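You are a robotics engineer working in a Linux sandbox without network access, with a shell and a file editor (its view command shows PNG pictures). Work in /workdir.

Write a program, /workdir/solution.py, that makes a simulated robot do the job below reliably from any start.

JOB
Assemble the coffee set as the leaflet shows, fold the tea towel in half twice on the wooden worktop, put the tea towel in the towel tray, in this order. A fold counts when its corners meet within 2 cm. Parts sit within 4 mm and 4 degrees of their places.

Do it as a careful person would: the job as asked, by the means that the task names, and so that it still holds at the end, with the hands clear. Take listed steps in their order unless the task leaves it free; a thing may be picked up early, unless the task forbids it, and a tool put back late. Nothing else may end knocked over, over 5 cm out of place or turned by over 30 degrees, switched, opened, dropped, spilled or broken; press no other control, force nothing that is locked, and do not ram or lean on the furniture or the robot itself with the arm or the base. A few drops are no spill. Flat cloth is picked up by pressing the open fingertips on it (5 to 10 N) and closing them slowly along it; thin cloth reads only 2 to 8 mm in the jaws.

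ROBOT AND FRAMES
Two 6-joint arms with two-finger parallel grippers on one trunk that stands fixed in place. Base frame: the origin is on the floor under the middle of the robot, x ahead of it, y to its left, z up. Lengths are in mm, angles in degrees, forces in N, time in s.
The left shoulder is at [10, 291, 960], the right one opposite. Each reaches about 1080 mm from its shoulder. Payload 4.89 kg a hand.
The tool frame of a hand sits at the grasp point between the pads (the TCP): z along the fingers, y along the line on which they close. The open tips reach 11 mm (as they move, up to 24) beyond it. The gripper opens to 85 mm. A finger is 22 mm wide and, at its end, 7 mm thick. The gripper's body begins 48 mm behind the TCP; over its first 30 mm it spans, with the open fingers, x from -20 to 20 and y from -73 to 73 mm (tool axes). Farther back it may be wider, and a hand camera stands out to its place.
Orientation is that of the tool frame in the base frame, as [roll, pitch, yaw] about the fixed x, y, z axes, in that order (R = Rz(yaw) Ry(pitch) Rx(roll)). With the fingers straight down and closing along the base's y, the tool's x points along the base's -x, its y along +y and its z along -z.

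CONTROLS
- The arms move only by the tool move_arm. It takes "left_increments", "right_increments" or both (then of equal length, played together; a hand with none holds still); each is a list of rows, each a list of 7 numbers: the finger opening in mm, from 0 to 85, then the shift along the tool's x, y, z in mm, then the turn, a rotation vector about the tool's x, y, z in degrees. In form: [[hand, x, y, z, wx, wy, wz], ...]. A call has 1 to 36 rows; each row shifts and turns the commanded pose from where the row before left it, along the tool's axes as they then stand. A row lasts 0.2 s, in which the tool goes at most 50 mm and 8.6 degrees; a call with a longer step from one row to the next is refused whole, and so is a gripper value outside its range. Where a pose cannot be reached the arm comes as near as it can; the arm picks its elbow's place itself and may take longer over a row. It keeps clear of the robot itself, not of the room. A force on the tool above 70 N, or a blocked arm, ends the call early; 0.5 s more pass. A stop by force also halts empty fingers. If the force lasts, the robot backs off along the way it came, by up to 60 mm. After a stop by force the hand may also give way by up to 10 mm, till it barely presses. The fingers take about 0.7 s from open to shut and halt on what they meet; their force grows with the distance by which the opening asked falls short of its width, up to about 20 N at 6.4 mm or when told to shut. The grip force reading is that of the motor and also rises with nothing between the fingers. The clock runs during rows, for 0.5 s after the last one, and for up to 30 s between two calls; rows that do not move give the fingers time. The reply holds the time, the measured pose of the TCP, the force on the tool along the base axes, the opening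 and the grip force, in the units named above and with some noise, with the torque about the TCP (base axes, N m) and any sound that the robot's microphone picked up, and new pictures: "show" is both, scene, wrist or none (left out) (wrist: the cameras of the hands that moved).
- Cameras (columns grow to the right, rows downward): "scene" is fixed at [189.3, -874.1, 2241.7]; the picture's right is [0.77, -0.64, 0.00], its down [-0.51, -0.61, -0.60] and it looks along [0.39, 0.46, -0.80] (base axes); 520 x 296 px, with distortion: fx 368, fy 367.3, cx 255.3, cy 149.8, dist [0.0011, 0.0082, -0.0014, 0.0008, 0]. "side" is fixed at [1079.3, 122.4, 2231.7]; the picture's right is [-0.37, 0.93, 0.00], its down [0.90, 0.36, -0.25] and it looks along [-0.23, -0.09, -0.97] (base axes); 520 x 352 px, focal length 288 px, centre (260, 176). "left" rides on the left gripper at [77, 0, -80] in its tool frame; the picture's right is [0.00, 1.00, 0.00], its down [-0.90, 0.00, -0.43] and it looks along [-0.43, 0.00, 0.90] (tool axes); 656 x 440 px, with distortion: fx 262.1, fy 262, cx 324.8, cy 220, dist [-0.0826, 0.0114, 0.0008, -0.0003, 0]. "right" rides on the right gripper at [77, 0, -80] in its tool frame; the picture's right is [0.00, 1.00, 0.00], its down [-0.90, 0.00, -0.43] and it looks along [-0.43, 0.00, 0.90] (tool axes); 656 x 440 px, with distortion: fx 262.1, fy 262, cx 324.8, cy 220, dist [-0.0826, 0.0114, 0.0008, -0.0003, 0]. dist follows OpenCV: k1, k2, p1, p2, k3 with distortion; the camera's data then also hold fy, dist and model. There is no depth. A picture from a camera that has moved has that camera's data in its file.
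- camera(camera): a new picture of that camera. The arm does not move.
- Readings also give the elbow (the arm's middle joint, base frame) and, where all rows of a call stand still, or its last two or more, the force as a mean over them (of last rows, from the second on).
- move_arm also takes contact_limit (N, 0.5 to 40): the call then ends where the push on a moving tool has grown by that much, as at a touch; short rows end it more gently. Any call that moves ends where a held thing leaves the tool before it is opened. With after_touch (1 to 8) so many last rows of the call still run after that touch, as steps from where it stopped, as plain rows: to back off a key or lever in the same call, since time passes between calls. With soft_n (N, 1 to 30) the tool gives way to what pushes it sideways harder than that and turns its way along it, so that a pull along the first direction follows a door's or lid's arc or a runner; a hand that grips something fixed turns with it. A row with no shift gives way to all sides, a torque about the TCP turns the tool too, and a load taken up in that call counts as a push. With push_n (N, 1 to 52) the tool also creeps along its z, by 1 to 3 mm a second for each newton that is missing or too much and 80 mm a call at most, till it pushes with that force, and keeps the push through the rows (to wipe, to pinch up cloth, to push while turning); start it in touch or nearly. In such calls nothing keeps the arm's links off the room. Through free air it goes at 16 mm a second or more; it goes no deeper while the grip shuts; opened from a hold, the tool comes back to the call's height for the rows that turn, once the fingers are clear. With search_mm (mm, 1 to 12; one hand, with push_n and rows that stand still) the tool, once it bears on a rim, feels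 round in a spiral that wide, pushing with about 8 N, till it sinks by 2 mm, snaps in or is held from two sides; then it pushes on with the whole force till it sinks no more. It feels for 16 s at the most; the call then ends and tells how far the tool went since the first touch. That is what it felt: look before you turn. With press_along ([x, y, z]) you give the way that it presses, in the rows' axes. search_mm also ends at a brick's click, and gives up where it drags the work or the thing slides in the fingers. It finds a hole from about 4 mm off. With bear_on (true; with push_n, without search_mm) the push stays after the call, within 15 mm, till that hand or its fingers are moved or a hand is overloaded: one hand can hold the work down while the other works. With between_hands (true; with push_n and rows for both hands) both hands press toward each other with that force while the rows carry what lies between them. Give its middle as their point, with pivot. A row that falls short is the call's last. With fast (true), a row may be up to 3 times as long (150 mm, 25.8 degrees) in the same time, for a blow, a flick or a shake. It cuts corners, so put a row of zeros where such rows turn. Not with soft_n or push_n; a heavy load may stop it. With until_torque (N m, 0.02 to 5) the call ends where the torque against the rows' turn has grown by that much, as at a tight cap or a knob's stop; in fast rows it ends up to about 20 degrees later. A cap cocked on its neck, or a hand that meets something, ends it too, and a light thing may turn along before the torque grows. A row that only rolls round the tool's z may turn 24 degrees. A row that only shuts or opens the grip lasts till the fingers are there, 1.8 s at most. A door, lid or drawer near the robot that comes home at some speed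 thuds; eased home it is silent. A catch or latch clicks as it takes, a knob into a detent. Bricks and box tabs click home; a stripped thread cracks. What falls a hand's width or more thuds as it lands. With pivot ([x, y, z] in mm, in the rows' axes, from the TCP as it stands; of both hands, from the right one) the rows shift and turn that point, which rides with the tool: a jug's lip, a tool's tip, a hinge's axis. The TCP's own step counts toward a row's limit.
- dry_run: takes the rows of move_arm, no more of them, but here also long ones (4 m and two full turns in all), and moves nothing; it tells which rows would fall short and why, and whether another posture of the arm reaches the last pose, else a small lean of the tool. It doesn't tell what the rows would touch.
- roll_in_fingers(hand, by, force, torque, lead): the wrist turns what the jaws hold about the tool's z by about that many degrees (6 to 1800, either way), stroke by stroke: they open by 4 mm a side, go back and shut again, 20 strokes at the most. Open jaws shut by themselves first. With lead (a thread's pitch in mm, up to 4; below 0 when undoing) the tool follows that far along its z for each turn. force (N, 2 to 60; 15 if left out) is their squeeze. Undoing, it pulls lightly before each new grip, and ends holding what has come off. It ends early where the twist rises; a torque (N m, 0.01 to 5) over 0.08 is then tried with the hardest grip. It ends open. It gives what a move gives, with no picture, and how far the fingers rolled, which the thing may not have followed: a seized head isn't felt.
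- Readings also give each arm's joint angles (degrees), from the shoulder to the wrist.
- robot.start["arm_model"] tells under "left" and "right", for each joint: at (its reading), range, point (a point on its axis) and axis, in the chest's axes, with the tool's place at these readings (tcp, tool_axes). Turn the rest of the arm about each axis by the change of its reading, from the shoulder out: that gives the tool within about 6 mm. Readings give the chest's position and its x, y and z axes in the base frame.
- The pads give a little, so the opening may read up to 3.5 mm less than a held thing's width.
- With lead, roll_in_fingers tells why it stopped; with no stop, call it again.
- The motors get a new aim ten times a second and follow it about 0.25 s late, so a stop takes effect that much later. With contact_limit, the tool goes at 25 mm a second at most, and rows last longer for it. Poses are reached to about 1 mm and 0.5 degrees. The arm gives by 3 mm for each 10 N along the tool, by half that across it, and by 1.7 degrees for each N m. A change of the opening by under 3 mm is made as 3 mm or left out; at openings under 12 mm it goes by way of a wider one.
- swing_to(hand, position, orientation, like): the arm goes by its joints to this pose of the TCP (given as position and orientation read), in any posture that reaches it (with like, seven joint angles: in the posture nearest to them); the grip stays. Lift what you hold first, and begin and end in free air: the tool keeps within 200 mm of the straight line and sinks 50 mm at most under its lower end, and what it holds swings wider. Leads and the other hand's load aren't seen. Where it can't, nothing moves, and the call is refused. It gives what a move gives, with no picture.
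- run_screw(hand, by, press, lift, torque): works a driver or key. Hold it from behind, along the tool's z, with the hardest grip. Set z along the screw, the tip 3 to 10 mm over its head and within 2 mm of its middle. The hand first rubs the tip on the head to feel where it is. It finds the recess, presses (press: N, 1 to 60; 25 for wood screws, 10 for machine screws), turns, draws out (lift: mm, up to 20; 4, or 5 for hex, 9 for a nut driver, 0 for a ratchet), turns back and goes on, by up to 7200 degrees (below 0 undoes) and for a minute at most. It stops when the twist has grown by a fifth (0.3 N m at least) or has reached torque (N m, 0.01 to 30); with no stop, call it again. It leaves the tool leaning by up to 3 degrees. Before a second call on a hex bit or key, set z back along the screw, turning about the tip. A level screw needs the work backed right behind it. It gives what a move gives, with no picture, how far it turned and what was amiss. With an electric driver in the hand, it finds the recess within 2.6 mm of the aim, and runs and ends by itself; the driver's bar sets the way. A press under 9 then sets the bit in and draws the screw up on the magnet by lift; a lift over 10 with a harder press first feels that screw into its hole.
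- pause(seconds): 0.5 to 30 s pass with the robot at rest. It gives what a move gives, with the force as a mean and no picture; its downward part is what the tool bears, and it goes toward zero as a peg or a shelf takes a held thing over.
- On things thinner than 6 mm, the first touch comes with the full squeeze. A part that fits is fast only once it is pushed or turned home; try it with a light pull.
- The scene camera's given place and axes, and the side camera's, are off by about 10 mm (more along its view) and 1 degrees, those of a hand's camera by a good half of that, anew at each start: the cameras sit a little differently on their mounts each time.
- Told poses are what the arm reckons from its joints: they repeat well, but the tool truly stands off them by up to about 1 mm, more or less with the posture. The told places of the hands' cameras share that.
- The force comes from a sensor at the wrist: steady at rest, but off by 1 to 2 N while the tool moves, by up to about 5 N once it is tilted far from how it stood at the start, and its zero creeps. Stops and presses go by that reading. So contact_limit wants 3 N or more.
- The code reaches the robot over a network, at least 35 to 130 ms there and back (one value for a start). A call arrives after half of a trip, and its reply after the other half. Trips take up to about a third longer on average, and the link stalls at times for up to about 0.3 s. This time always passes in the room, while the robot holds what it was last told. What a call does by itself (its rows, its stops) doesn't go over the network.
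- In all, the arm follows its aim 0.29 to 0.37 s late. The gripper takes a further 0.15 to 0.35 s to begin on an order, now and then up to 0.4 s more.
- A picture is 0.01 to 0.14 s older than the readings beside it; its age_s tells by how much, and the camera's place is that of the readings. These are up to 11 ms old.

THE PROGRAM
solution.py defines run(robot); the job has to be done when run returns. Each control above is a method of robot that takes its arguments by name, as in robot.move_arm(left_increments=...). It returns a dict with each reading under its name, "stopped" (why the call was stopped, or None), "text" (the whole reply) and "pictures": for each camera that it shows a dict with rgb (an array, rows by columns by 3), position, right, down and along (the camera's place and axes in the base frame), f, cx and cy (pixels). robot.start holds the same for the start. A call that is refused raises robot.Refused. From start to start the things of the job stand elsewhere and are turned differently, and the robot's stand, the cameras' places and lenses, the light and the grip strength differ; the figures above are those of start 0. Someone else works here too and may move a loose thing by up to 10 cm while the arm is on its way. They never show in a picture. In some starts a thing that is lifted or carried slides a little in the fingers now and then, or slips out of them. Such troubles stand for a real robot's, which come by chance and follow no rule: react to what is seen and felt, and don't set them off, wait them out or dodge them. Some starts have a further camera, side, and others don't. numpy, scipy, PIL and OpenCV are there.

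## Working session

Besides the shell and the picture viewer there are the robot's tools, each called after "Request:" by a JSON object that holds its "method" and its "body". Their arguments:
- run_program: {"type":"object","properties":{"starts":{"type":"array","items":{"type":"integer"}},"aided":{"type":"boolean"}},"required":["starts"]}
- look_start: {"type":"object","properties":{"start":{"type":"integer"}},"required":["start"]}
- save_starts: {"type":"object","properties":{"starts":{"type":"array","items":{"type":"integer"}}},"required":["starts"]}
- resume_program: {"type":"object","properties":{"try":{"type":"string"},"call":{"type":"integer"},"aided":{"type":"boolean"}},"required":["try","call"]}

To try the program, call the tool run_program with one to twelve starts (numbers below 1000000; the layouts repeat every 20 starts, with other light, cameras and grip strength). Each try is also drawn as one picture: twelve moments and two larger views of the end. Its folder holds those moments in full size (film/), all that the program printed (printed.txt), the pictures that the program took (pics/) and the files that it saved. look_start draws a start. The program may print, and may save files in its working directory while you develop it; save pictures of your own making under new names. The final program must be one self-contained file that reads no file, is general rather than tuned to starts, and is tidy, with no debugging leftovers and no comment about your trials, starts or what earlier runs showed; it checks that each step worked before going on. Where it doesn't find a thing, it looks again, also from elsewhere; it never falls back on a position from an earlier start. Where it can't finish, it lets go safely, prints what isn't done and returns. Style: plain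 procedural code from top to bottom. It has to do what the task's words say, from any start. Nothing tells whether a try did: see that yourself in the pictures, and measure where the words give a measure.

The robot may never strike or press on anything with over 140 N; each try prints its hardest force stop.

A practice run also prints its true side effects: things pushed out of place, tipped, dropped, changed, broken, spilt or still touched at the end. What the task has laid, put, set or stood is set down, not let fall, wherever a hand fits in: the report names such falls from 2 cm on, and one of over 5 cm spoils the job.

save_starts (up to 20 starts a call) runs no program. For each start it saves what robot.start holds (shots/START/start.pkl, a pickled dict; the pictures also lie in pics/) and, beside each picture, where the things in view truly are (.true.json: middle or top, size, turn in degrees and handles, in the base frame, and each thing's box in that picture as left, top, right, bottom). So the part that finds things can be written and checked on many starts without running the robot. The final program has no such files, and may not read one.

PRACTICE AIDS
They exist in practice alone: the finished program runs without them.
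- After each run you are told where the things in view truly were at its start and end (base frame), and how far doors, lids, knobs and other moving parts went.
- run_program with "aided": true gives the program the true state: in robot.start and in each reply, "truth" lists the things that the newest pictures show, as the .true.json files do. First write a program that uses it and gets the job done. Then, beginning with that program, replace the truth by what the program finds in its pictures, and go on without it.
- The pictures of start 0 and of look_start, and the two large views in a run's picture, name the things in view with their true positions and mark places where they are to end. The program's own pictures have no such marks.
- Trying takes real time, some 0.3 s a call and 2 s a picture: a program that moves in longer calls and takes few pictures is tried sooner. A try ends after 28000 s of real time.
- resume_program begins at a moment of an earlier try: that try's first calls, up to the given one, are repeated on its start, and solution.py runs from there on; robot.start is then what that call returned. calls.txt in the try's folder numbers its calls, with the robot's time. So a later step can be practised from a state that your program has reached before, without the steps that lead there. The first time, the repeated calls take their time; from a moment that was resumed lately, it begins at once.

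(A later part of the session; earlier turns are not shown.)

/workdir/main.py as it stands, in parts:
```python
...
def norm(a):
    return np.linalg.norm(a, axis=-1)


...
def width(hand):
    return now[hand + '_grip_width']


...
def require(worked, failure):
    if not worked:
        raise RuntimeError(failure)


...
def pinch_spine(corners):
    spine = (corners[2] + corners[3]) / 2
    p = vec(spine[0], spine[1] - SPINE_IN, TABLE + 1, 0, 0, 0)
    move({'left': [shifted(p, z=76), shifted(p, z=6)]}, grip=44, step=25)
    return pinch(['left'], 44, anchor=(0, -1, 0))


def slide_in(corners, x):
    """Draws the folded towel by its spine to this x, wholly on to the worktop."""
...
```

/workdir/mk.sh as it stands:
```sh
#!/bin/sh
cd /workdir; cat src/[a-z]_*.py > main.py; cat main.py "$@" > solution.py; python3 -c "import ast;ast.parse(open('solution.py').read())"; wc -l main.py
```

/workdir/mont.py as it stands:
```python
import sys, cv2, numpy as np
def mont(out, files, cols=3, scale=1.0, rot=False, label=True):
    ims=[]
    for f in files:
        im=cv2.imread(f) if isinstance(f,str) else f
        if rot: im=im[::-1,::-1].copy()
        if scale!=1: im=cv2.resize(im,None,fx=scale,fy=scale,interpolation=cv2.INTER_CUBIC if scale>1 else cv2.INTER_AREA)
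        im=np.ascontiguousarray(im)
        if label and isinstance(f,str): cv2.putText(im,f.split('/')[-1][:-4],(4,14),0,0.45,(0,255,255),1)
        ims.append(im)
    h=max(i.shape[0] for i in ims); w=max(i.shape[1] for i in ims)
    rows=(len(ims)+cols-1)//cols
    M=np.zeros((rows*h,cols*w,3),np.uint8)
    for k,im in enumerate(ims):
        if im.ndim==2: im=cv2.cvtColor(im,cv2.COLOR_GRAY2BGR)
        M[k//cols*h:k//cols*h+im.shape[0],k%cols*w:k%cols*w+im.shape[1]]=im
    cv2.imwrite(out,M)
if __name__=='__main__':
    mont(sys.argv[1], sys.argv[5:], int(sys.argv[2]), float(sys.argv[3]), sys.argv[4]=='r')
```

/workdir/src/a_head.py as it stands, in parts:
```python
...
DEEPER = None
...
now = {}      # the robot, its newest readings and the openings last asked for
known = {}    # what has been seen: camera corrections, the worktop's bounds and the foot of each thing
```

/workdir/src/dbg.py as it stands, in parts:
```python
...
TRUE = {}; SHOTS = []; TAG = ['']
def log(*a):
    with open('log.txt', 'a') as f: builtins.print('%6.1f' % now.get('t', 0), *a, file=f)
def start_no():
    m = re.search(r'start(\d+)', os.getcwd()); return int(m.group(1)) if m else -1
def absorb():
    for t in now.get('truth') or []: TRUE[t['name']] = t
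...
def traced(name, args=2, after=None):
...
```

```bash
cd /workdir; cat src/d_set.py
```

```text
# ---------------------------------------------------------------- the coffee set

def seat_of(name):
    return known[PARTS[name]['ring']] + (0, 0, PARTS[name]['seat'])


def find_board(views):
    middle, span = vec(known['edge'] + 220, -290, TABLE), vec(220, 390)
    (big_score, big), (small_score, small) = (spot(views, CIRCLES[ring], middle, span) for ring in RINGS)
    found = big_score > 0.35 and small_score > 0.35 and abs(norm(big - small) - RING_SPACING) < 4
    if found:
        known.update(zip(RINGS, (big, small)))
    return found


def find_part(views, name):
    """Looks for an upright part on the worktop and on the board."""
    middle, span = vec(known['edge'] + 220, -290, TABLE), vec(220, 390)
    fits = [spot(views, CIRCLES[name], middle, span)]
    if RINGS[0] in known:
        fits.append(spot(views, CIRCLES[name], (known[RINGS[0]] + known[RINGS[1]]) / 2 + (0, 0, 8), 80))
    score, foot = max(fits, key=lambda fit: fit[0])
    found = score > 0.7 * PARTS[name]['sure']
    if found:
        known[name] = foot
    return found


def first_look():
    """Calibrates the cameras and finds the worktop's bounds, the board and the parts."""
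    views = []
    for aside in (0, 40, -40):
        views = views[-10:] + survey(HANDS, aside)
        if calibrate(views):
            known['edge'] = find_front_edge(views)
            if all([find_part(views, name) for name in PARTS] + [find_board(views)]):
                known['leaflet'] = find_leaflet(views)
                known['tray'] = find_tray(views)
                known['towel'] = outline(*cloth(views, (known['edge'] + 5, -400), (known['leaflet'] - 10, known['tray'][0][1]), TABLE + 2))
                move({'left': vec(*PARKED['left'])})
                return
    raise RuntimeError('the board and the six parts were not all found')


def look_again(loose):
    """Surveys the board and the loose parts anew; the first of these has to be found."""
    for aside in (0, 40):
        views = survey(['right'], aside)
        find_board(views)
        if [find_part(views, name) for name in loose][0]:
            return
    raise RuntimeError(f'the {loose[0]} was not found')


def follow(v, loose):
    """Updates the loose parts that a view shows, also where they have been moved; returns their names."""
    shown = []
    for name in loose:
        for span in (8, 115):
            score, foot = spot([v], CIRCLES[name], known[name], span)
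            if score > PARTS[name]['sure']:
                known[name] = foot
                shown.append(name)
                break
    return shown


def grip_pose(name, foot, tilt, spin):
    """The pose in which the fingers hold a part that stands at this foot."""
    part = PARTS[name]
    p = posed(foot, tilt, spin)
    lean = np.sin(np.radians(abs(tilt)))
    over = part['hold'] + (11 * lean if name in ('filter saucer', 'filter lid') else 0)
    return shifted(p, *(vec(0, 0, over) - axes(p)[:, 2] * finger_end(part['width'])))


def plan_grip(name):
    """The tilt, and the spins for picking and for seating, that keep the hand clear and within reach."""
    part = PARTS[name]
    tilts, spins = np.arange(-16, 25, 2), np.arange(-170, 171, 10)
    under = [thing for thing in obstacles(name) if norm(vec(*thing[:2]) - seat_of(name)[:2]) < 10]
    beside = [thing for thing in obstacles(name) if thing not in under]
    rise = part['height'] - part['hold'] + 30
    merits = []
    for foot, opening, things in ((known[name], part['opening'], obstacles(name)), (seat_of(name), part['width'] + 12, beside)):
        poses = np.array([grip_pose(name, foot, tilt, spin) for tilt in tilts for spin in spins])
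        beyond = np.maximum(stretch('right', shifted(poses, z=max(rise, 70))), stretch('right', poses)) - REACH
        wrist = np.degrees(np.arctan2(foot[1] + 420, foot[0] - 60)) - 10 - poses[:, 5]
        beyond = np.maximum(beyond, np.abs(wrist) - 166)
        merit = np.minimum(clearance(poses, hull(opening), things), 16) - np.abs(poses[:, 5]) / 40 - 2 * np.maximum(beyond, 0)
        merits.append(merit.reshape(len(tilts), -1))
    k = (merits[0].max(1) + merits[1].max(1) - 0.4 * np.abs(tilts)).argmax()
    return tilts[k], spins[merits[0][k].argmax()], spins[merits[1][k].argmax()]


def hover_over(p, height):
    """A pose about so high over p that is clear of everything and within reach."""
    p = shifted(p, z=height)
    for _ in range(60):
        p[2] = max(p[2], lowest(p[None], hull(85), obstacles(), 24, 24)[0])
        if stretch('right', p) < REACH:
            break
        p[:2] += 4 * (vec(60, -420) - p[:2]) / norm(vec(60, -420) - p[:2])
    return p


def pick(name, loose):
    """Looks at a part from above and grips it; returns the tilt and the spin for seating it, or None."""
    part = PARTS[name]
    for _ in range(3):
        planned = {other: known[other] for other in loose}
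        tilt, spin, seat_spin = plan_grip(name)
        hover = hover_over(grip_pose(name, known[name], tilt, spin), part['height'] - part['hold'] + 50)
        travel(hover, hull(85), obstacles(), grip=85, rest=2, show='wrist')
        if name not in follow(view('right'), loose):
            return None
        if all(norm(known[other] - planned[other]) < 8 for other in loose):
            break
    p = grip_pose(name, known[name], tilt, spin)
    above = shifted(p, z=part['height'] - part['hold'] + 8)
    if not travel(above, hull(part['opening']), obstacles(name), margin=8, grip=part['opening'], step=25, rest=1):
        return None
    if move({'right': p}, step=10, contact_limit=5):
        stay(['right'], [max(part['width'] - 8, 0)])
        if holding(name):
            return tilt, seat_spin
    let_go(part['opening'], above[2] - pose('right')[2])
    return None


def holding(name):
    return -3.5 < width('right') - PARTS[name]['width'] < 2


def let_go(opening, rise):
    stay(['right'], [min(opening, 85)])
    move({'right': shifted(pose('right'), z=rise)}, step=12)


def board_in_place(name, load):
    """Whether the ring or the saucer that shows past the held part is still where it was."""
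    v = view('right')
    outline = project(v, spread(pose('right')[None], load)[0])
    cv2.fillConvexPoly(v['free'], cv2.convexHull(np.int32(outline)), 0)
    mark = 'filter saucer' if name in ('filter chamber', 'filter press', 'filter lid') else PARTS[name]['ring']
    score, foot = spot([v], CIRCLES[mark][:1], known[mark], 8, least=0.2)
    return score > 0.45 and norm(foot - known[mark]) < 4.5


def set_down(name, foot, tilt, spin, held, load):
    """Carries the held part over a foot; returns the pose that sets it there, or None if it has slipped out."""
    p = posed(foot, tilt, spin)
    p = shifted(p, *-axes(p) @ held)
    arrived = travel(p, np.vstack([hull(PARTS[name]['width']), load]), obstacles(name), margin=12, step=22, rest=2, show='wrist')
    require(arrived or not holding(name), f'the {name} could not be carried to its place')
    return p if holding(name) else None


def put(name, tilt, spin):
    """Seats the held part, or puts it back if the board has been moved; tells whether it is seen in its place."""
    part = PARTS[name]
    start, source = pose('right'), known[name]
    R = axes(start)
    held = (source - start[:3]) @ R * (1, 0, 1)
    load = held + np.array([part['radius'] * heading(a) + (0, 0, z) for a in range(0, 360, 30) for z in (0, part['height'])]) @ R
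    target = seat_of(name)
    p = set_down(name, target, tilt, spin, held, load)
    if p is not None and not board_in_place(name, load):
        target = source
        p = set_down(name, target, tilt, start[5], held, load)
    if p is None:
        now.update(now['robot'].pause(seconds=1.5))
        return False
    move({'right': shifted(p, z=-6)}, step=4, contact_limit=4)
    known[name] = target
    clear = part['height'] - part['hold'] + 6
    if name == 'filter press':
        let_go(part['width'] + 4, clear)
        move({'right': shifted(pose('right'), z=20)}, grip=4, step=12)
    else:
        let_go(part['width'] + 12, clear)
    travel(hover_over(pose('right'), 30), hull(85), obstacles(), step=25)
    stay(['right'], [85, 85], show='wrist')
    return target is not source and is_seated([view('right')], name)


def is_seated(views, name):
    score, foot = spot(views, PRESS_KNOB if name == 'filter press' else CIRCLES[name], seat_of(name), 12)
    if score > 0.4:
        known[name] = foot
    return score > 0.4 and norm(foot - seat_of(name)) < 3.2


def assemble():
    for k, name in enumerate(PARTS):
        loose = list(PARTS)[k:]
        for attempt in range(6):
            if attempt:
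                look_again(loose)
            grip = pick(name, loose)
            if grip is not None and put(name, *grip):
                break
        else:
            raise RuntimeError(f'the {name} could not be seated')
```

```bash
cd /workdir; cat src/e_towel.py src/z_run.py src/dbg.py; cat tmp/fake.py
```

```text
# ---------------------------------------------------------------- the tea towel

def cloth(views, low, high, z):
    """The grid of the area and where on it the towel lies: its largest patch that is pale or striped red."""
    P = plane(low, high, 1, z)
    light, blue, green = (np.nan_to_num(mosaic(views, P, tone, 0)) for tone in (LIGHT, BLUE, GREEN))
    pale = (blue > 0.19) & (green < 0.12) & ((light > -0.15) | (P[..., 0] > known['edge'] + 4))
    mask = ndimage.binary_closing(np.pad(pale | (green < -0.09), 9, 'edge'), np.ones((9, 1)))
    patches, count = ndimage.label(ndimage.binary_opening(mask, np.ones((5, 5)))[9:-9, 9:-9])
    require(count > 0, 'the tea towel was not found')
    return P, patches == np.bincount(patches[patches > 0]).argmax()


def outline(P, mask):
    """The corners of a patch: near right, far right, far left and near left."""
    points = P[mask]
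    return np.array([points[(points @ way).argmax()] for way in ((-1, -1, 0), (1, -1, 0), (1, 1, 0), (-1, 1, 0))])


def see_towel(right, left, x, z=2):
    """Holds a camera over each end of the towel and returns the corners of its outline."""
    ends = {'right': right + 50, 'left': left - 50}
    move({hand: viewpoint(x, ends[hand], TABLE + 300, 0, 90 * SIDE[hand]) for hand in HANDS}, grip=85, rest=2, show='wrist')
    views = [view(hand) for hand in HANDS]
    return outline(*cloth(views, (known['edge'] - 45, right - 130), (known['leaflet'] - 10, left + 130), TABLE + z))


def find_tray(views):
    """The middle of the green tray's rim and its turn, or None."""
    P = plane((known['edge'] - 40, 0), (known['edge'] + 600, 900), 2, TABLE + 30)
    green = ndimage.binary_opening(np.nan_to_num(mosaic(views, P, GREEN, 0.25)) > 0.16, np.ones((9, 9)))
    patches, count = ndimage.label(green)
    if not count:
        return None
    middle, size, turn = cv2.minAreaRect(np.float32(P[patches == np.bincount(patches[green]).argmax()][:, :2]))
    if norm(np.sort(size) - TRAY) > 30:
        return None
    return vec(*middle, TABLE), (turn + 45) % 90 - 45


def press(hands, opening, force):
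    for _ in range(4):
        stay(hands, [opening] * 4, push_n=force)
        if all(now[hand + '_force'][2] > force - 3 for hand in hands):
            break


def pinch(hands, opening, anchor=(0, 0, 0)):
    """Presses the open fingertips on the cloth and closes them along it; the finger toward anchor stays put."""
    press(hands, opening, 8)
    grips = np.r_[np.linspace(opening, 0, 7)[1:], 0, 0, 0, 0]
    paths = {}
    for hand in hands:
        p = pose(hand)
        paths[hand] = np.array([shifted(p, *vec(*anchor) * (opening - grip) / 2 + axes(p)[:, 0] * 0.15 * (-1) ** k)
                                for k, grip in enumerate(grips)])
    play(paths, grips, push_n=8)
    return all(width(hand) > THINNEST for hand in hands)


def raise_hands(hands, height, **options):
    move({hand: shifted(pose(hand), z=height) for hand in hands}, step=20, **options)


def leaning(hand, point, spin, toward):
    """The pose of the fingertips at a point, leaning toward that side (+1 is left) as far as reach and room need."""
    for lean in range(0, 36, 2):
        p = vec(*point, 0, toward * lean, spin) + vec(0, 0, 11 * np.sin(np.radians(lean)), 0, 0, 0)
        if stretch(hand, shifted(p, z=30)) < REACH - 5 and clearance(p[None], hull(36), obstacles())[0] > 12:
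            break
    return p


def slide_to_edge(corners):
    """Slides the open towel by its near corners till that hem hangs over the front edge, clear of the board."""
    right = min(max(-110, known['big ring'][1] + 130, known['small ring'][1] + 80), corners[0, 1])
    near = {'right': corners[0], 'left': corners[3]}
    spots = {hand: posed(near[hand] + (30, -30 * SIDE[hand], 2), 0, 90 * SIDE[hand]) for hand in HANDS}
    move({hand: [shifted(spots[hand], z=170), spots[hand]] for hand in HANDS}, grip=0, step=30)
    press(HANDS, 0, 6)
    move({hand: shifted(pose(hand), known['edge'] - OVERHANG - near[hand][0], right - corners[0, 1]) for hand in HANDS},
         step=12, push_n=6)
    raise_hands(HANDS, 70)
    return see_towel(right, right + TOWEL[1], known['edge'] + 190)


def fold_forward(corners):
    """Brings the far hem to the near one with both hands."""
    far = {'right': corners[1], 'left': corners[2]}
    along = (corners[2] - corners[1]) / norm(corners[2] - corners[1])
    across = np.cross((0, 0, 1), along) * (TOWEL[0] - FOLD_SHORT)
    grips = {hand: leaning(hand, (far[hand] + (-4, -16 * SIDE[hand], 0)) * (1, 1, 0) + (0, 0, TABLE + 1), 90 * SIDE[hand], -SIDE[hand])
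             for hand in HANDS}
    move({hand: [shifted(grips[hand], -40, 0, 50), shifted(grips[hand], z=3)] for hand in HANDS}, grip=36, step=25)
    if not pinch(HANDS, 36):
        return False
    s = np.linspace(0.04, 0.98, 22)[:, None]
    arc = np.c_[across * (1 - np.cos(np.pi * s)) / 2 + (7 + 105 * np.sin(np.pi * s)) * (0, 0, 1), np.zeros((22, 3))]
    play({hand: grips[hand] + arc - np.maximum(2 * s - 1, 0) * grips[hand] * (0, 0, 0, 1, 1, 0) for hand in HANDS})
    stay(HANDS, [30])
    move({hand: shifted(pose(hand), -15, 0, 100) for hand in HANDS}, step=20)
    return True


def fold_sideways(corners, skew):
    """Brings the left end to the right one: the right hand takes both hems where they overhang, the left the crease."""
    left, right = corners[3, 1], corners[0, 1]
    hem = vec(known['edge'] - 4, left - 14, TABLE + 3, 72, 0, 90)
    while stretch('right', hem) > REACH and hem[4] < 30:
        hem[3:] = np.r_[72 * heading(hem[4] * 0.8 + 2)[:2], 90 + hem[4] * 0.8 + 2]
    fingers = axes(hem)[:, 2]
    crease = vec(corners[2, 0] - CREASE_IN, corners[2, 1] - 13, TABLE + 1, 0, 0, -90)
    move({'left': [shifted(pose('left'), y=60), shifted(crease, z=106)],
          'right': [vec(known['edge'] - 70, left - 300, TABLE + 150, 30, 0, -20), shifted(hem, -70, -150, 90)]}, grip=46)
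    move({'right': shifted(hem, *-45 * fingers)})
    move({'right': hem}, step=10, contact_limit=6)
    if DEEPER:
        move({'right': shifted(hem, z=DEEPER[1])}, grip=DEEPER[0], step=3, rest=2)
        move({'right': shifted(hem, DEEPER[2], 0, DEEPER[1])}, step=4)
        stay(['right'], [0])
    else:
        stay(['right'], [34, 22, 12, 0, 0, 0])
    if width('right') < THINNEST:
        return False
    move({'left': [shifted(crease, z=26), shifted(crease, z=4)]}, grip=30, step=15)
    if not pinch(['left'], 30, anchor=(-1, 0, 0)):
        return False
    start = {hand: pose(hand) for hand in HANDS}
    start['left'][2] = TABLE + 1
    shift = {hand: vec(skew, right + left - 2 * start[hand][1] - SIDE_OVER, 0) for hand in HANDS}
    end = {'right': np.r_[(start['right'][:3] + shift['right'])[:2], TABLE + 22, hem[3], -hem[4], -hem[5]],
           'left': leaning('left', np.r_[(start['left'][:3] + shift['left'])[:2], TABLE + 14], 90, -1)}
    s = np.linspace(0.02, 1, 34)[:, None]
    way = (1 - np.cos(np.pi * s)) / 4 + s / 2
    lift = np.interp(way, (0, 0.03, 0.25, 0.5, 0.75, 0.9, 1), (0, 14, 85, 125, 75, 24, 0)) * vec(0, 0, 1, 0, 0, 0)
    play({hand: start[hand] + (end[hand] - start[hand]) * np.c_[way, way, way, s, s, s] + lift for hand in HANDS})
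    stay(['left'], [26])
    raise_hands(['left'], 110)
    stay(['right'], [18])
    move({'right': shifted(pose('right'), -50)}, step=8)
    move({'right': vec(known['edge'] - 125, -250, TABLE + 120, 30, 0, 0)})
    return True


def see_stack(middle, spin=0):
    """Looks at the folded towel from above with the left hand and returns the corners of its outline."""
    move({'left': viewpoint(middle[0] - 20, middle[1], TABLE + 290, 0, spin)}, grip=85, rest=2, show='wrist')
    return outline(*cloth([view('left')], middle - 170, middle + 170, TABLE + 8))


def pinch_spine(corners):
    spine = (corners[2] + corners[3]) / 2
    p = vec(spine[0], spine[1] - SPINE_IN, TABLE + 1, 0, 0, 0)
    move({'left': [shifted(p, z=76), shifted(p, z=6)]}, grip=44, step=25)
    return pinch(['left'], 44, anchor=(0, -1, 0))


def slide_in(corners, x):
    """Draws the folded towel by its spine to this x, wholly on to the worktop."""
    p = shifted(pose('left'), z=12)
    run_up = known['tray'][0][1] - TRAY[0] / 2 - 60 - p[1]
    turn = -np.degrees(np.arctan2(x - p[0], run_up * 0.6))
    way = [p, shifted(p, (x - p[0]) * 0.5, run_up * 0.3) + vec(0, 0, 0, 0, 0, turn / 2), shifted(p, x - p[0], run_up * 0.6) + vec(0, 0, 0, 0, 0, turn / 2), shifted(p, x - p[0], run_up)]
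    move({'left': way}, step=15)
    stay(['left'], [24])
    raise_hands(['left'], 80)
    return see_stack(pose('left')[:3] - (0, 80, 0))


def lay_in_tray():
    middle, turn = known['tray']
    start = pose('left')
    x, y = (start[:3] - middle) @ heading(turn), (start[:3] - middle) @ heading(turn + 90)
    lane = np.clip(x, -35, 35)
    swerve = -np.degrees(np.arctan2(lane - x, 200)) / 2
    way = [(0.7 * x + 0.3 * lane, y, CARRY, swerve), (lane, y + 90, CARRY, swerve), (lane, max(y + 140, -130), CARRY, turn),
           (lane, -40, CARRY, turn), (lane, 50, (CARRY + 30) / 2, turn), (lane, 97, 22, turn)]
    way = [posed(middle + a * heading(turn) + b * heading(turn + 90) + (0, 0, z), 0, spin) for a, b, z, spin in way]
    move({'left': [shifted(start, z=30)] + way}, step=14)
    stay(['left'], [24])
    raise_hands(['left'], 120)
    return see_stack(middle + lane * heading(turn))


def towel():
    corners = see_towel(known['towel'][0, 1], known['towel'][3, 1], known['towel'][0, 0] + 40)
    corners = slide_to_edge(corners)
    skew = corners[1, 0] - corners[2, 0]
    require(fold_forward(corners), 'no grip')
    corners = see_towel(corners[1, 1], corners[2, 1], known['edge'] + 65, 7)
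    require(fold_sideways(corners, skew + SKEW), 'no grip')
    corners = see_stack(vec(known['edge'] + 60, corners[0, 1] + 100, 0))
    corners = before_tray(corners)
    require(pinch_spine(corners), 'no grip')
    lay_in_tray()


def before_tray(corners):
    return corners


# ---------------------------------------------------------------- the job

def run(robot):
    now.clear()
    now.update(robot.start, robot=robot, left_asked=85, right_asked=85)
    known.clear()
    known.update(left=np.zeros(6), right=np.zeros(6))
    try:
        first_look()
        assemble()
        travel(vec(known['edge'], -300, TABLE + 200, 0, 0, 0), hull(85), obstacles())
        towel()
    except (RuntimeError, robot.Refused) as failure:
        print('Not done:', failure)


# ======== debugging wrapper (not part of the final program)
import builtins, os, pickle, re, time, traceback
np.set_printoptions(precision=1, suppress=True, linewidth=220)
TRUE = {}; SHOTS = []; TAG = ['']
def log(*a):
    with open('log.txt', 'a') as f: builtins.print('%6.1f' % now.get('t', 0), *a, file=f)
def start_no():
    m = re.search(r'start(\d+)', os.getcwd()); return int(m.group(1)) if m else -1
def absorb():
    for t in now.get('truth') or []: TRUE[t['name']] = t
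def short(x):
    if isinstance(x, dict): return 'D'
    if isinstance(x, (list, tuple)): return '[' + ','.join(short(k) for k in x[:6]) + ']'
    if isinstance(x, np.ndarray): return str(x) if x.size <= 12 else 'A'
    if isinstance(x, (float, np.floating)): return '%.2f' % x
    return str(x)
def traced(name, args=2, after=None):
    f = globals()[name]
    def g(*a, **k):
        TAG.append(name + ' ' + ' '.join(x for x in a if isinstance(x, str))); t = time.process_time()
        try: r = f(*a, **k)
        finally: TAG.pop()
        log('#', name, *[short(x) for x in a[:args]], '->', short(r), 'cpu %.1f' % (time.process_time()-t), after(*a) if after else '')
        return r
    globals()[name] = g
_play = play
def play(paths, grips=None, **o):
    r = _play(paths, grips, **o); absorb()
    if not r or 'contact_limit' in o: log('  play', TAG[-1], r, now['stopped'], *[(h, str(pose(h)), 'to', str(paths[h][-1]), 'F', now[h+'_force'], 'w', width(h)) for h in paths])
    return r
_view = view
def view(hand):
    v = _view(hand)
    SHOTS.append(dict(tag=TAG[-1], hand=hand, pic=dict(now['pictures'][hand]), pose=pose(hand), truth=dict(TRUE), w=width(hand), t=now['t']))
    return v
def err(name):
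    if name not in TRUE or name not in known: return ''
    t = TRUE[name]; return 'err %s z%s tilt %s' % (known[name][:2]-t['centre'][:2], t['foot_top_z'], t['tilt'])
def inhand(name, *a):
    if name not in TRUE: return ''
    p = pose('right'); t = TRUE[name]
    return 'in hand %s held %s tilt %s w %s' % ((vec(*t['centre'])-(0, 0, PARTS[name]['height']/2)-p[:3])@axes(p), a[3], t['tilt'], width('right'))
def off(views, name):
    s = 'seen %s ' % (known[name]-seat_of(name))
    if name in TRUE:
        b = TRUE['serving board']; c = vec(*b['centre'])+heading(b['yaw'])*(45.5 if name == 'milk pot' else -33.5)
        s += 'true %s z%s tilt %s' % ((TRUE[name]['centre']-c)[:2], TRUE[name]['foot_top_z'], TRUE[name]['tilt'])
    return s
traced('calibrate', 0, lambda *a: (str(known['left']), str(known['right'])))
traced('find_front_edge', 0, lambda *a: TRUE.get('wooden worktop', {}).get('top'))
traced('find_leaflet', 0, lambda *a: TRUE.get('coffee set leaflet', {}).get('centre'))
traced('find_board', 0); traced('find_part', 2, lambda v, n: err(n)); traced('look_again', 1); traced('survey', 0)
traced('plan_grip'); traced('pick', 1, lambda n, l: (err(n), width('right'))); traced('set_down', 1, inhand)
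traced('board_in_place', 1); traced('is_seated', 2, off); traced('put', 1)
_run = run
def run(robot):
    try: _run(robot)
    except Exception: log('# crash', traceback.format_exc())
    log('# over')
    pickle.dump(dict(shots=SHOTS, known=known), open('shots.pkl', 'wb'))
def print(*a): log('# PRINT', *a)
# offline check of the planners with the saved survey pictures
import sys,pickle,time; sys.path.insert(0,'/workdir')
import numpy as np, main as M
from main import *
np.set_printoptions(precision=1,suppress=True,linewidth=200)
def setpose(h,p):
    R=axes(p); now[h+'_position']=p[:3]-TIP*R[:,2]; now[h+'_orientation']=Rotation.from_matrix(R).as_euler('xyz',degrees=True)
def asview(k):
    now['pictures']={k['hand']:k['pic']}; now[k['hand']+'_grip_width']=k['w']; return view(k['hand'])
import glob
def runs(no): 
    for f in sorted(glob.glob(f'/workdir/runs/{no}_start*/shots.pkl')):
        d=pickle.load(open(f,'rb')); known.clear(); known.update(d['known']); yield int(f.split('start')[1].split('/')[0]), d['shots']
sys.path.insert(0,'/workdir')
from mont import mont
```

```bash
cd /workdir; grep -n "def tow2" -A70 lib1.py | head -150; ls; ls runs | tail -15; cat runs/021_start54/log.txt | head -30
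```

```text
112:def tow2(tag):
113-    t = truth()['tea towel']
114-    c = np.array(t['own_corners'])
115-    d = {f'{a}{b}': np.linalg.norm((c[a]-c[b])[:2]) for a, b in [(0,1),(3,2),(0,3),(1,2),(0,2),(1,3)]}
116-    f = lambda a, b: '(%+d,%+d,%d)' % (*(c[a]-c[b])[:2], c[a][2]-910)
117-    if d['03'] > 300: rel = 'c1%s c3(%d,%d,%d) c2-c3%s' % (f(1,0), c[3][0]-edge_x(), c[3][1], c[3][2]-910, f(2,3))
118-    else: rel = ' '.join('c%d%s' % (k, f(k,0)) for k in (1, 2, 3))
119-    print('#', tag, 'c0(%d,%d,%d)' % (c[0][0]-edge_x(), c[0][1], c[0][2]-910), rel, 'top', int(t['top_z']-910), 'max %.0f' % (max(d.values()) if d['03'] < 300 else max(d['01'], d['32'])))
120-    return c
121-def lean(hand, p, spin, lim=800):
122-    side = 1 if hand == 'right' else -1
123-    for t in range(0, 40, 2):
124-        Q = att(0, side*t, spin)
125-        if stretch(hand, tipq(p, Q)[0], Q) < lim: break
126-    return Q
127-def dragF(ov, yR):
128-    c = tow2('start')
129-    H = ('left', 'right'); Q = {'left': att(0,0,90), 'right': att(0,0,-90)}
130-    a = {'right': c[0]+V(30,30,0), 'left': c[3]+V(30,-30,0)}
131-    go2({h: (a[h]+V(0,0,250), Q[h]) for h in H}, grip=0)
132-    go2({h: (a[h]+V(0,0,27), Q[h]) for h in H}, step=30)
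133-    settle(H, 0, 6)
134-    d = {'right': V(edge_x()-ov-c[0][0], yR-c[0][1], 0), 'left': V(edge_x()-ov-c[3][0], yR-c[0][1], 0)}
135-    n = int(np.linalg.norm(d['left'])/12)+1
136-    play({h: line(*pose(h), pose(h)[0]+d[h], Q[h], n=n) for h in H}, push_n=6); st('drag')
137-    go2({h: (pose(h)[0]+V(0,0,70), Q[h]) for h in H}, show='wrist', grip=0)
138-    return tow2('drag')
139-def fold1F(c, depth=22, opening=36, inset=16, rel=23, bias=-5, hi=105):
140-    H = ('left', 'right')
141-    dx = depth - opening/2
142-    a = {'right': c[1]+V(-dx, inset, 0), 'left': c[2]+V(-dx, -inset, 0)}
143-    Q = {'left': lean('left', a['left']+V(0,0,30), 90), 'right': lean('right', a['right']+V(0,0,30), -90)}
144-    go2({h: tipq(a[h]+V(-40,0,50), Q[h]) for h in H}, grip=opening)
145-    go2({h: tipq(a[h]+V(0,0,3), Q[h]) for h in H}, step=20)
146-    pinchd(H, opening, show='wrist'); c = tow2('pinch1')
147-    b = {'right': c[0]*V(1,1,0)+V(rel, inset-bias, 911), 'left': c[3]*V(1,1,0)+V(rel, -inset-bias, 911)}
148-    def arc(h, s):
149-        t = np.pi*s
150-        m = (a[h]+b[h])/2; e = (b[h]-a[h])/2
151-        u = unatt(Q[h])
152-        return tipq(m - e*np.cos(t) + V(0,0,7+hi*np.sin(t)), att(0, u[1]*min(1, 2-2*s), u[2]))
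153-    play({h: [arc(h, s) for s in np.linspace(0.04, 0.98, 22)] for h in H})
154-    still(H, [30])
155-    go2({h: (pose(h)[0]+V(-15,0,100), pose(h)[1]) for h in H}, step=20, show='wrist')
156-    return tow2('fold1')
157-def fold2F(c, tilt=72, ins=14, sd=16, yaw=180, prof=None, rel=0, zr=932, gap=4, sins=16, asym=1, zl=924, hands=2, first='right', ropen=18, xb=0):
158-    E = edge_x()
159-    H = ['right', 'left'][:hands]
160-    QR = lambda s: att(tilt, 0, 90-180*s)
161-    QL = lambda s: att(0, 0, -90+yaw*s)
162-    yl = min(c[2][1], c[3][1])
163-    aR = V(E-gap, yl-ins, 913)
164-    z = QR(0)[:,2]
165-    so = sd+14
166-    sx = (c[2][0]+c[3][0])/2+143
167-    aL = V(sx-sd+so/2, yl-sins+3, 911)
168-    R = lambda p, s=0: (p-24*QR(s)[:,2], QR(s))
169-    go2({'left': (aL+V(0,0,130) if hands == 2 else V(E+150, 150, 1200), QL(0)), 'right': R(aR+V(-70,-150,90))}, grip=46)
170-    go('right', *R(aR-z*45), show='wrist')
171-    go('right', *R(aR), step=10, contact_limit=6, show='wrist'); st('in', 'right')
172-    still(['right'], [34, 22, 12, 0, 0, 0], show='wrist'); st('pinch', 'right'); c = tow2('face')
173-    if hands == 2:
174-        go('left', aL+V(0,0,50), grip=so); go('left', aL+V(0,0,28), step=12, show='wrist')
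175-        pinchd(['left'], so, show='wrist', shift=V(-asym,0,0)); c = tow2('spine')
176-    a = {'left': pose('left')[0]*V(1,1,0)+V(0,0,911), 'right': pose('right')[0]+24*z}
177-    yr = (c[0][1]+c[1][1])/2; yl = (c[2][1]+c[3][1])/2
178-    dx = (c[0][0]+c[1][0]-c[2][0]-c[3][0])/2+xb
179-    b = {h: V(a[h][0]+dx, yr+(yl-a[h][1])+rel, zl if h == 'left' else zr) for h in H}
180-    def arc(h, s):
181-        u = (1-np.cos(np.pi*s))/4 + s/2
182-        p = a[h] + (b[h]-a[h])*u + V(0, 0, np.interp(u, *zip(*prof)))
asm1.py
body.py
crop.py
lib0.py
lib1.py
main.py
mk.sh
mont.py
pics
runs
shots
show.sh
solution.py
src
start0
tmp
vis1.py
020_start35
020_start37
020_start39
021_start40
021_start41
021_start42
021_start43
021_start44
021_start45
021_start46
021_start47
021_start48
021_start49
021_start54
021_start55
  17.9 # survey -> [D,D,D,D,D,D] cpu 0.2 
  17.9 # calibrate -> True cpu 3.1 ('[ 3.1  1.9 -2.7  0.2 -0.3  0.4]', '[ 3.   0.7  9.4  0.5 -0.1  0.1]')
  17.9 # find_front_edge -> 574.00 cpu 0.1 [890.0, 41.0, 910.0]
  17.9 # find_part [D,D,D,D,D,D] tasting glass -> True cpu 0.8 err [-1.   2.5] z[910.0, 980.0] tilt 0
  17.9 # find_part [D,D,D,D,D,D] filter saucer -> True cpu 0.7 err [0.  2.5] z[910.0, 928.0] tilt 0
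  17.9 # find_part [D,D,D,D,D,D] filter chamber -> True cpu 0.4 err [0. 2.] z[910.0, 962.0] tilt 0
  17.9 # find_part [D,D,D,D,D,D] filter press -> True cpu 0.4 err [0.5 2.5] z[910.0, 951.0] tilt 0
  17.9 # find_part [D,D,D,D,D,D] filter lid -> True cpu 0.4 err [1. 2.] z[910.0, 937.0] tilt 0
  17.9 # find_part [D,D,D,D,D,D] milk pot -> True cpu 0.4 err [1.  2.5] z[910.0, 954.0] tilt 0
  17.9 # find_board -> True cpu 0.9 
  17.9 # find_leaflet -> 979.00 cpu 0.0 [1076.0, -287.0, 1043.0]
  27.8 # plan_grip tasting glass -> [12,20,0] cpu 0.4 
  34.4   play pick tasting glass True None ('right', '[ 921.3 -114.5  943.9   11.2    4.1   19.8]', 'to', '[ 921.4 -114.2  943.3   11.3    4.1   20. ]', 'F', [0.2, -0.1, 0.6], 'w', 80.5)
  36.4 # pick tasting glass -> [12,0] cpu 0.9 ('err [-0.5  2.5] z[910.0, 980.0] tilt 0', 57.0)
  39.9 # set_down tasting glass -> [ 838.7 -329.5  951.9   12.     0.     0. ] cpu 0.0 in hand [ 8.1 -1.1 32.8] held [ 7.6  0.  32.7] tilt 0 w 57.0
  39.9 # board_in_place tasting glass -> True cpu 0.1 
  41.9   play put tasting glass False stopped in row 6 (right hand): the force on the tool changed by as much as was asked; the commanded pose now lies on the row's line, as far along as the tool got ('right', '[ 838.9 -329.2  951.6   12.1    0.2   -0.1]', 'to', '[ 838.7 -329.5  945.9   12.     0.     0. ]', 'F', [0.3, -0.2, 0.4], 'w', 57.0)
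  47.0 # is_seated [D] tasting glass -> True cpu 0.1 seen [0.  1.5 0. ] true [0.9 1.4] z[918.0, 988.0] tilt 0
  47.0 # put tasting glass -> True cpu 0.2 
  47.0 # plan_grip filter saucer -> [0,0,0] cpu 0.3 
  52.4   play pick filter saucer True None ('right', '[ 791.7 -475.6  903.2   -0.3    0.     0. ]', 'to', '[ 791.5 -475.5  902.9    0.     0.     0. ]', 'F', [0.2, -0.4, 0.3], 'w', 85.0)
  54.2 # pick filter saucer -> [0,0] cpu 0.6 ('err [-0.5  1.5] z[910.0, 928.0] tilt 0', 80.1)
  57.4 # set_down filter saucer -> [ 838.3 -329.5  975.6    0.     0.     0. ] cpu 0.0 in hand [ 0.3 -1.6 -6.3] held [ 0.3  0.  -6.4] tilt 0 w 79.4
  57.4 # board_in_place filter saucer -> False cpu 0.1 
  60.5 # set_down filter saucer -> [ 791.8 -475.5  903.6    0.     0.    -0. ] cpu 0.0 in hand [-0.1 -1.  -6.4] held [ 0.3  0.  -6.4] tilt 0 w 79.4
  62.4   play put filter saucer False stopped in row 5 (right hand): the force on the tool changed by as much as was asked; the commanded pose now lies on the row's line, as far along as the tool got ('right', '[ 792.3 -474.9  903.9    0.1   -0.1   -0. ]', 'to', '[ 791.8 -475.5  897.6    0.     0.    -0. ]', 'F', [-0.3, -0.3, 1.3], 'w', 79.4)
  66.8 # put filter saucer -> False cpu 0.1 
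  83.4 # survey -> [D,D,D,D,D] cpu 0.1 
  83.4 # find_board -> True cpu 0.5 
  83.4 # find_part [D,D,D,D,D] filter saucer -> True cpu 0.5 err [0.5 2.5] z[910.0, 928.0] tilt 0
```

View /workdir/start0/pics/000_scene.png

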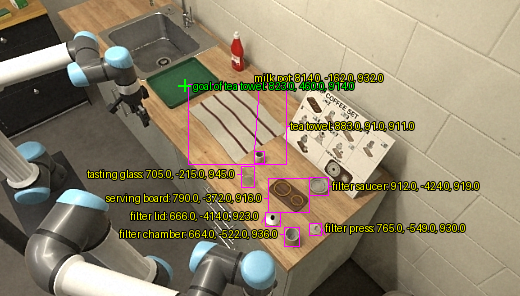

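```bash
cd /workdir; cat > src/dbg2.py <<'EOF'


def tow(*a):
    if 'tea towel' not in TRUE: return ''
    t = TRUE['tea towel']; c = np.array(t['own_corners']); E = TRUE['wooden worktop']['top'][0]-315 if 0 else known['edge']
    d = {f'{a}{b}': np.linalg.norm((c[a]-c[b])[:2]) for a, b in [(0,1),(3,2),(0,3),(1,2),(0,2),(1,3)]}
    f = lambda a, b: '(%+d,%+d,%d)' % (*(c[a]-c[b])[:2], c[a][2]-910)
    if d['01'] > 200 and d['03'] > 300: return 'TRUE ' + ' '.join('(%d,%d,%d)' % tuple(k-(0, 0, 910)) for k in c)
    if d['03'] > 300: rel = 'c1%s c3(%d,%d,%d) c2-c3%s' % (f(1,0), c[3][0]-E, c[3][1], c[3][2]-910, f(2,3))
    else: rel = ' '.join('c%d%s' % (k, f(k,0)) for k in (1, 2, 3))
    return 'TRUE c0(%d,%d,%d) ' % (c[0][0]-E, c[0][1], c[0][2]-910) + rel + ' top %d MAX %.0f' % (t['top_z']-910, max(d.values()) if d['03'] < 300 else max(d['01'], d['32']))
def peek(tag, hand='left'):
    now.update({k: v for k, v in now['robot'].camera(camera='scene').items() if k == 'truth'}); absorb(); log('# peek', tag, tow())
for _n in ('see_towel', 'see_stack'): traced(_n, 0, tow)
traced('pinch', 2, lambda h, *a: [width(k) for k in h])
for _n in ('fold_forward', 'fold_sideways', 'pinch_spine', 'find_tray'): traced(_n, 0)
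EOF
cat > tmp/var.py <<'EOF'

def assemble(): pass
V = start_no()//20 % 3
if V == 1: DEEPER = (14, 12, 12)
if V == 2:
    def before_tray(corners):
        require(pinch_spine(corners), 'no grip')
        return slide_in(corners, known['edge']+130)
EOF
./mk.sh src/dbg.py src/dbg2.py tmp/var.py; cat > show.sh <<'EOF'
#!/bin/sh
for d in runs/$1_start*; do echo "== $d"; grep -E "${2:-#}" $d/log.txt | cut -c1-${3:-260}; done
EOF
```

```text
857 main.py
```

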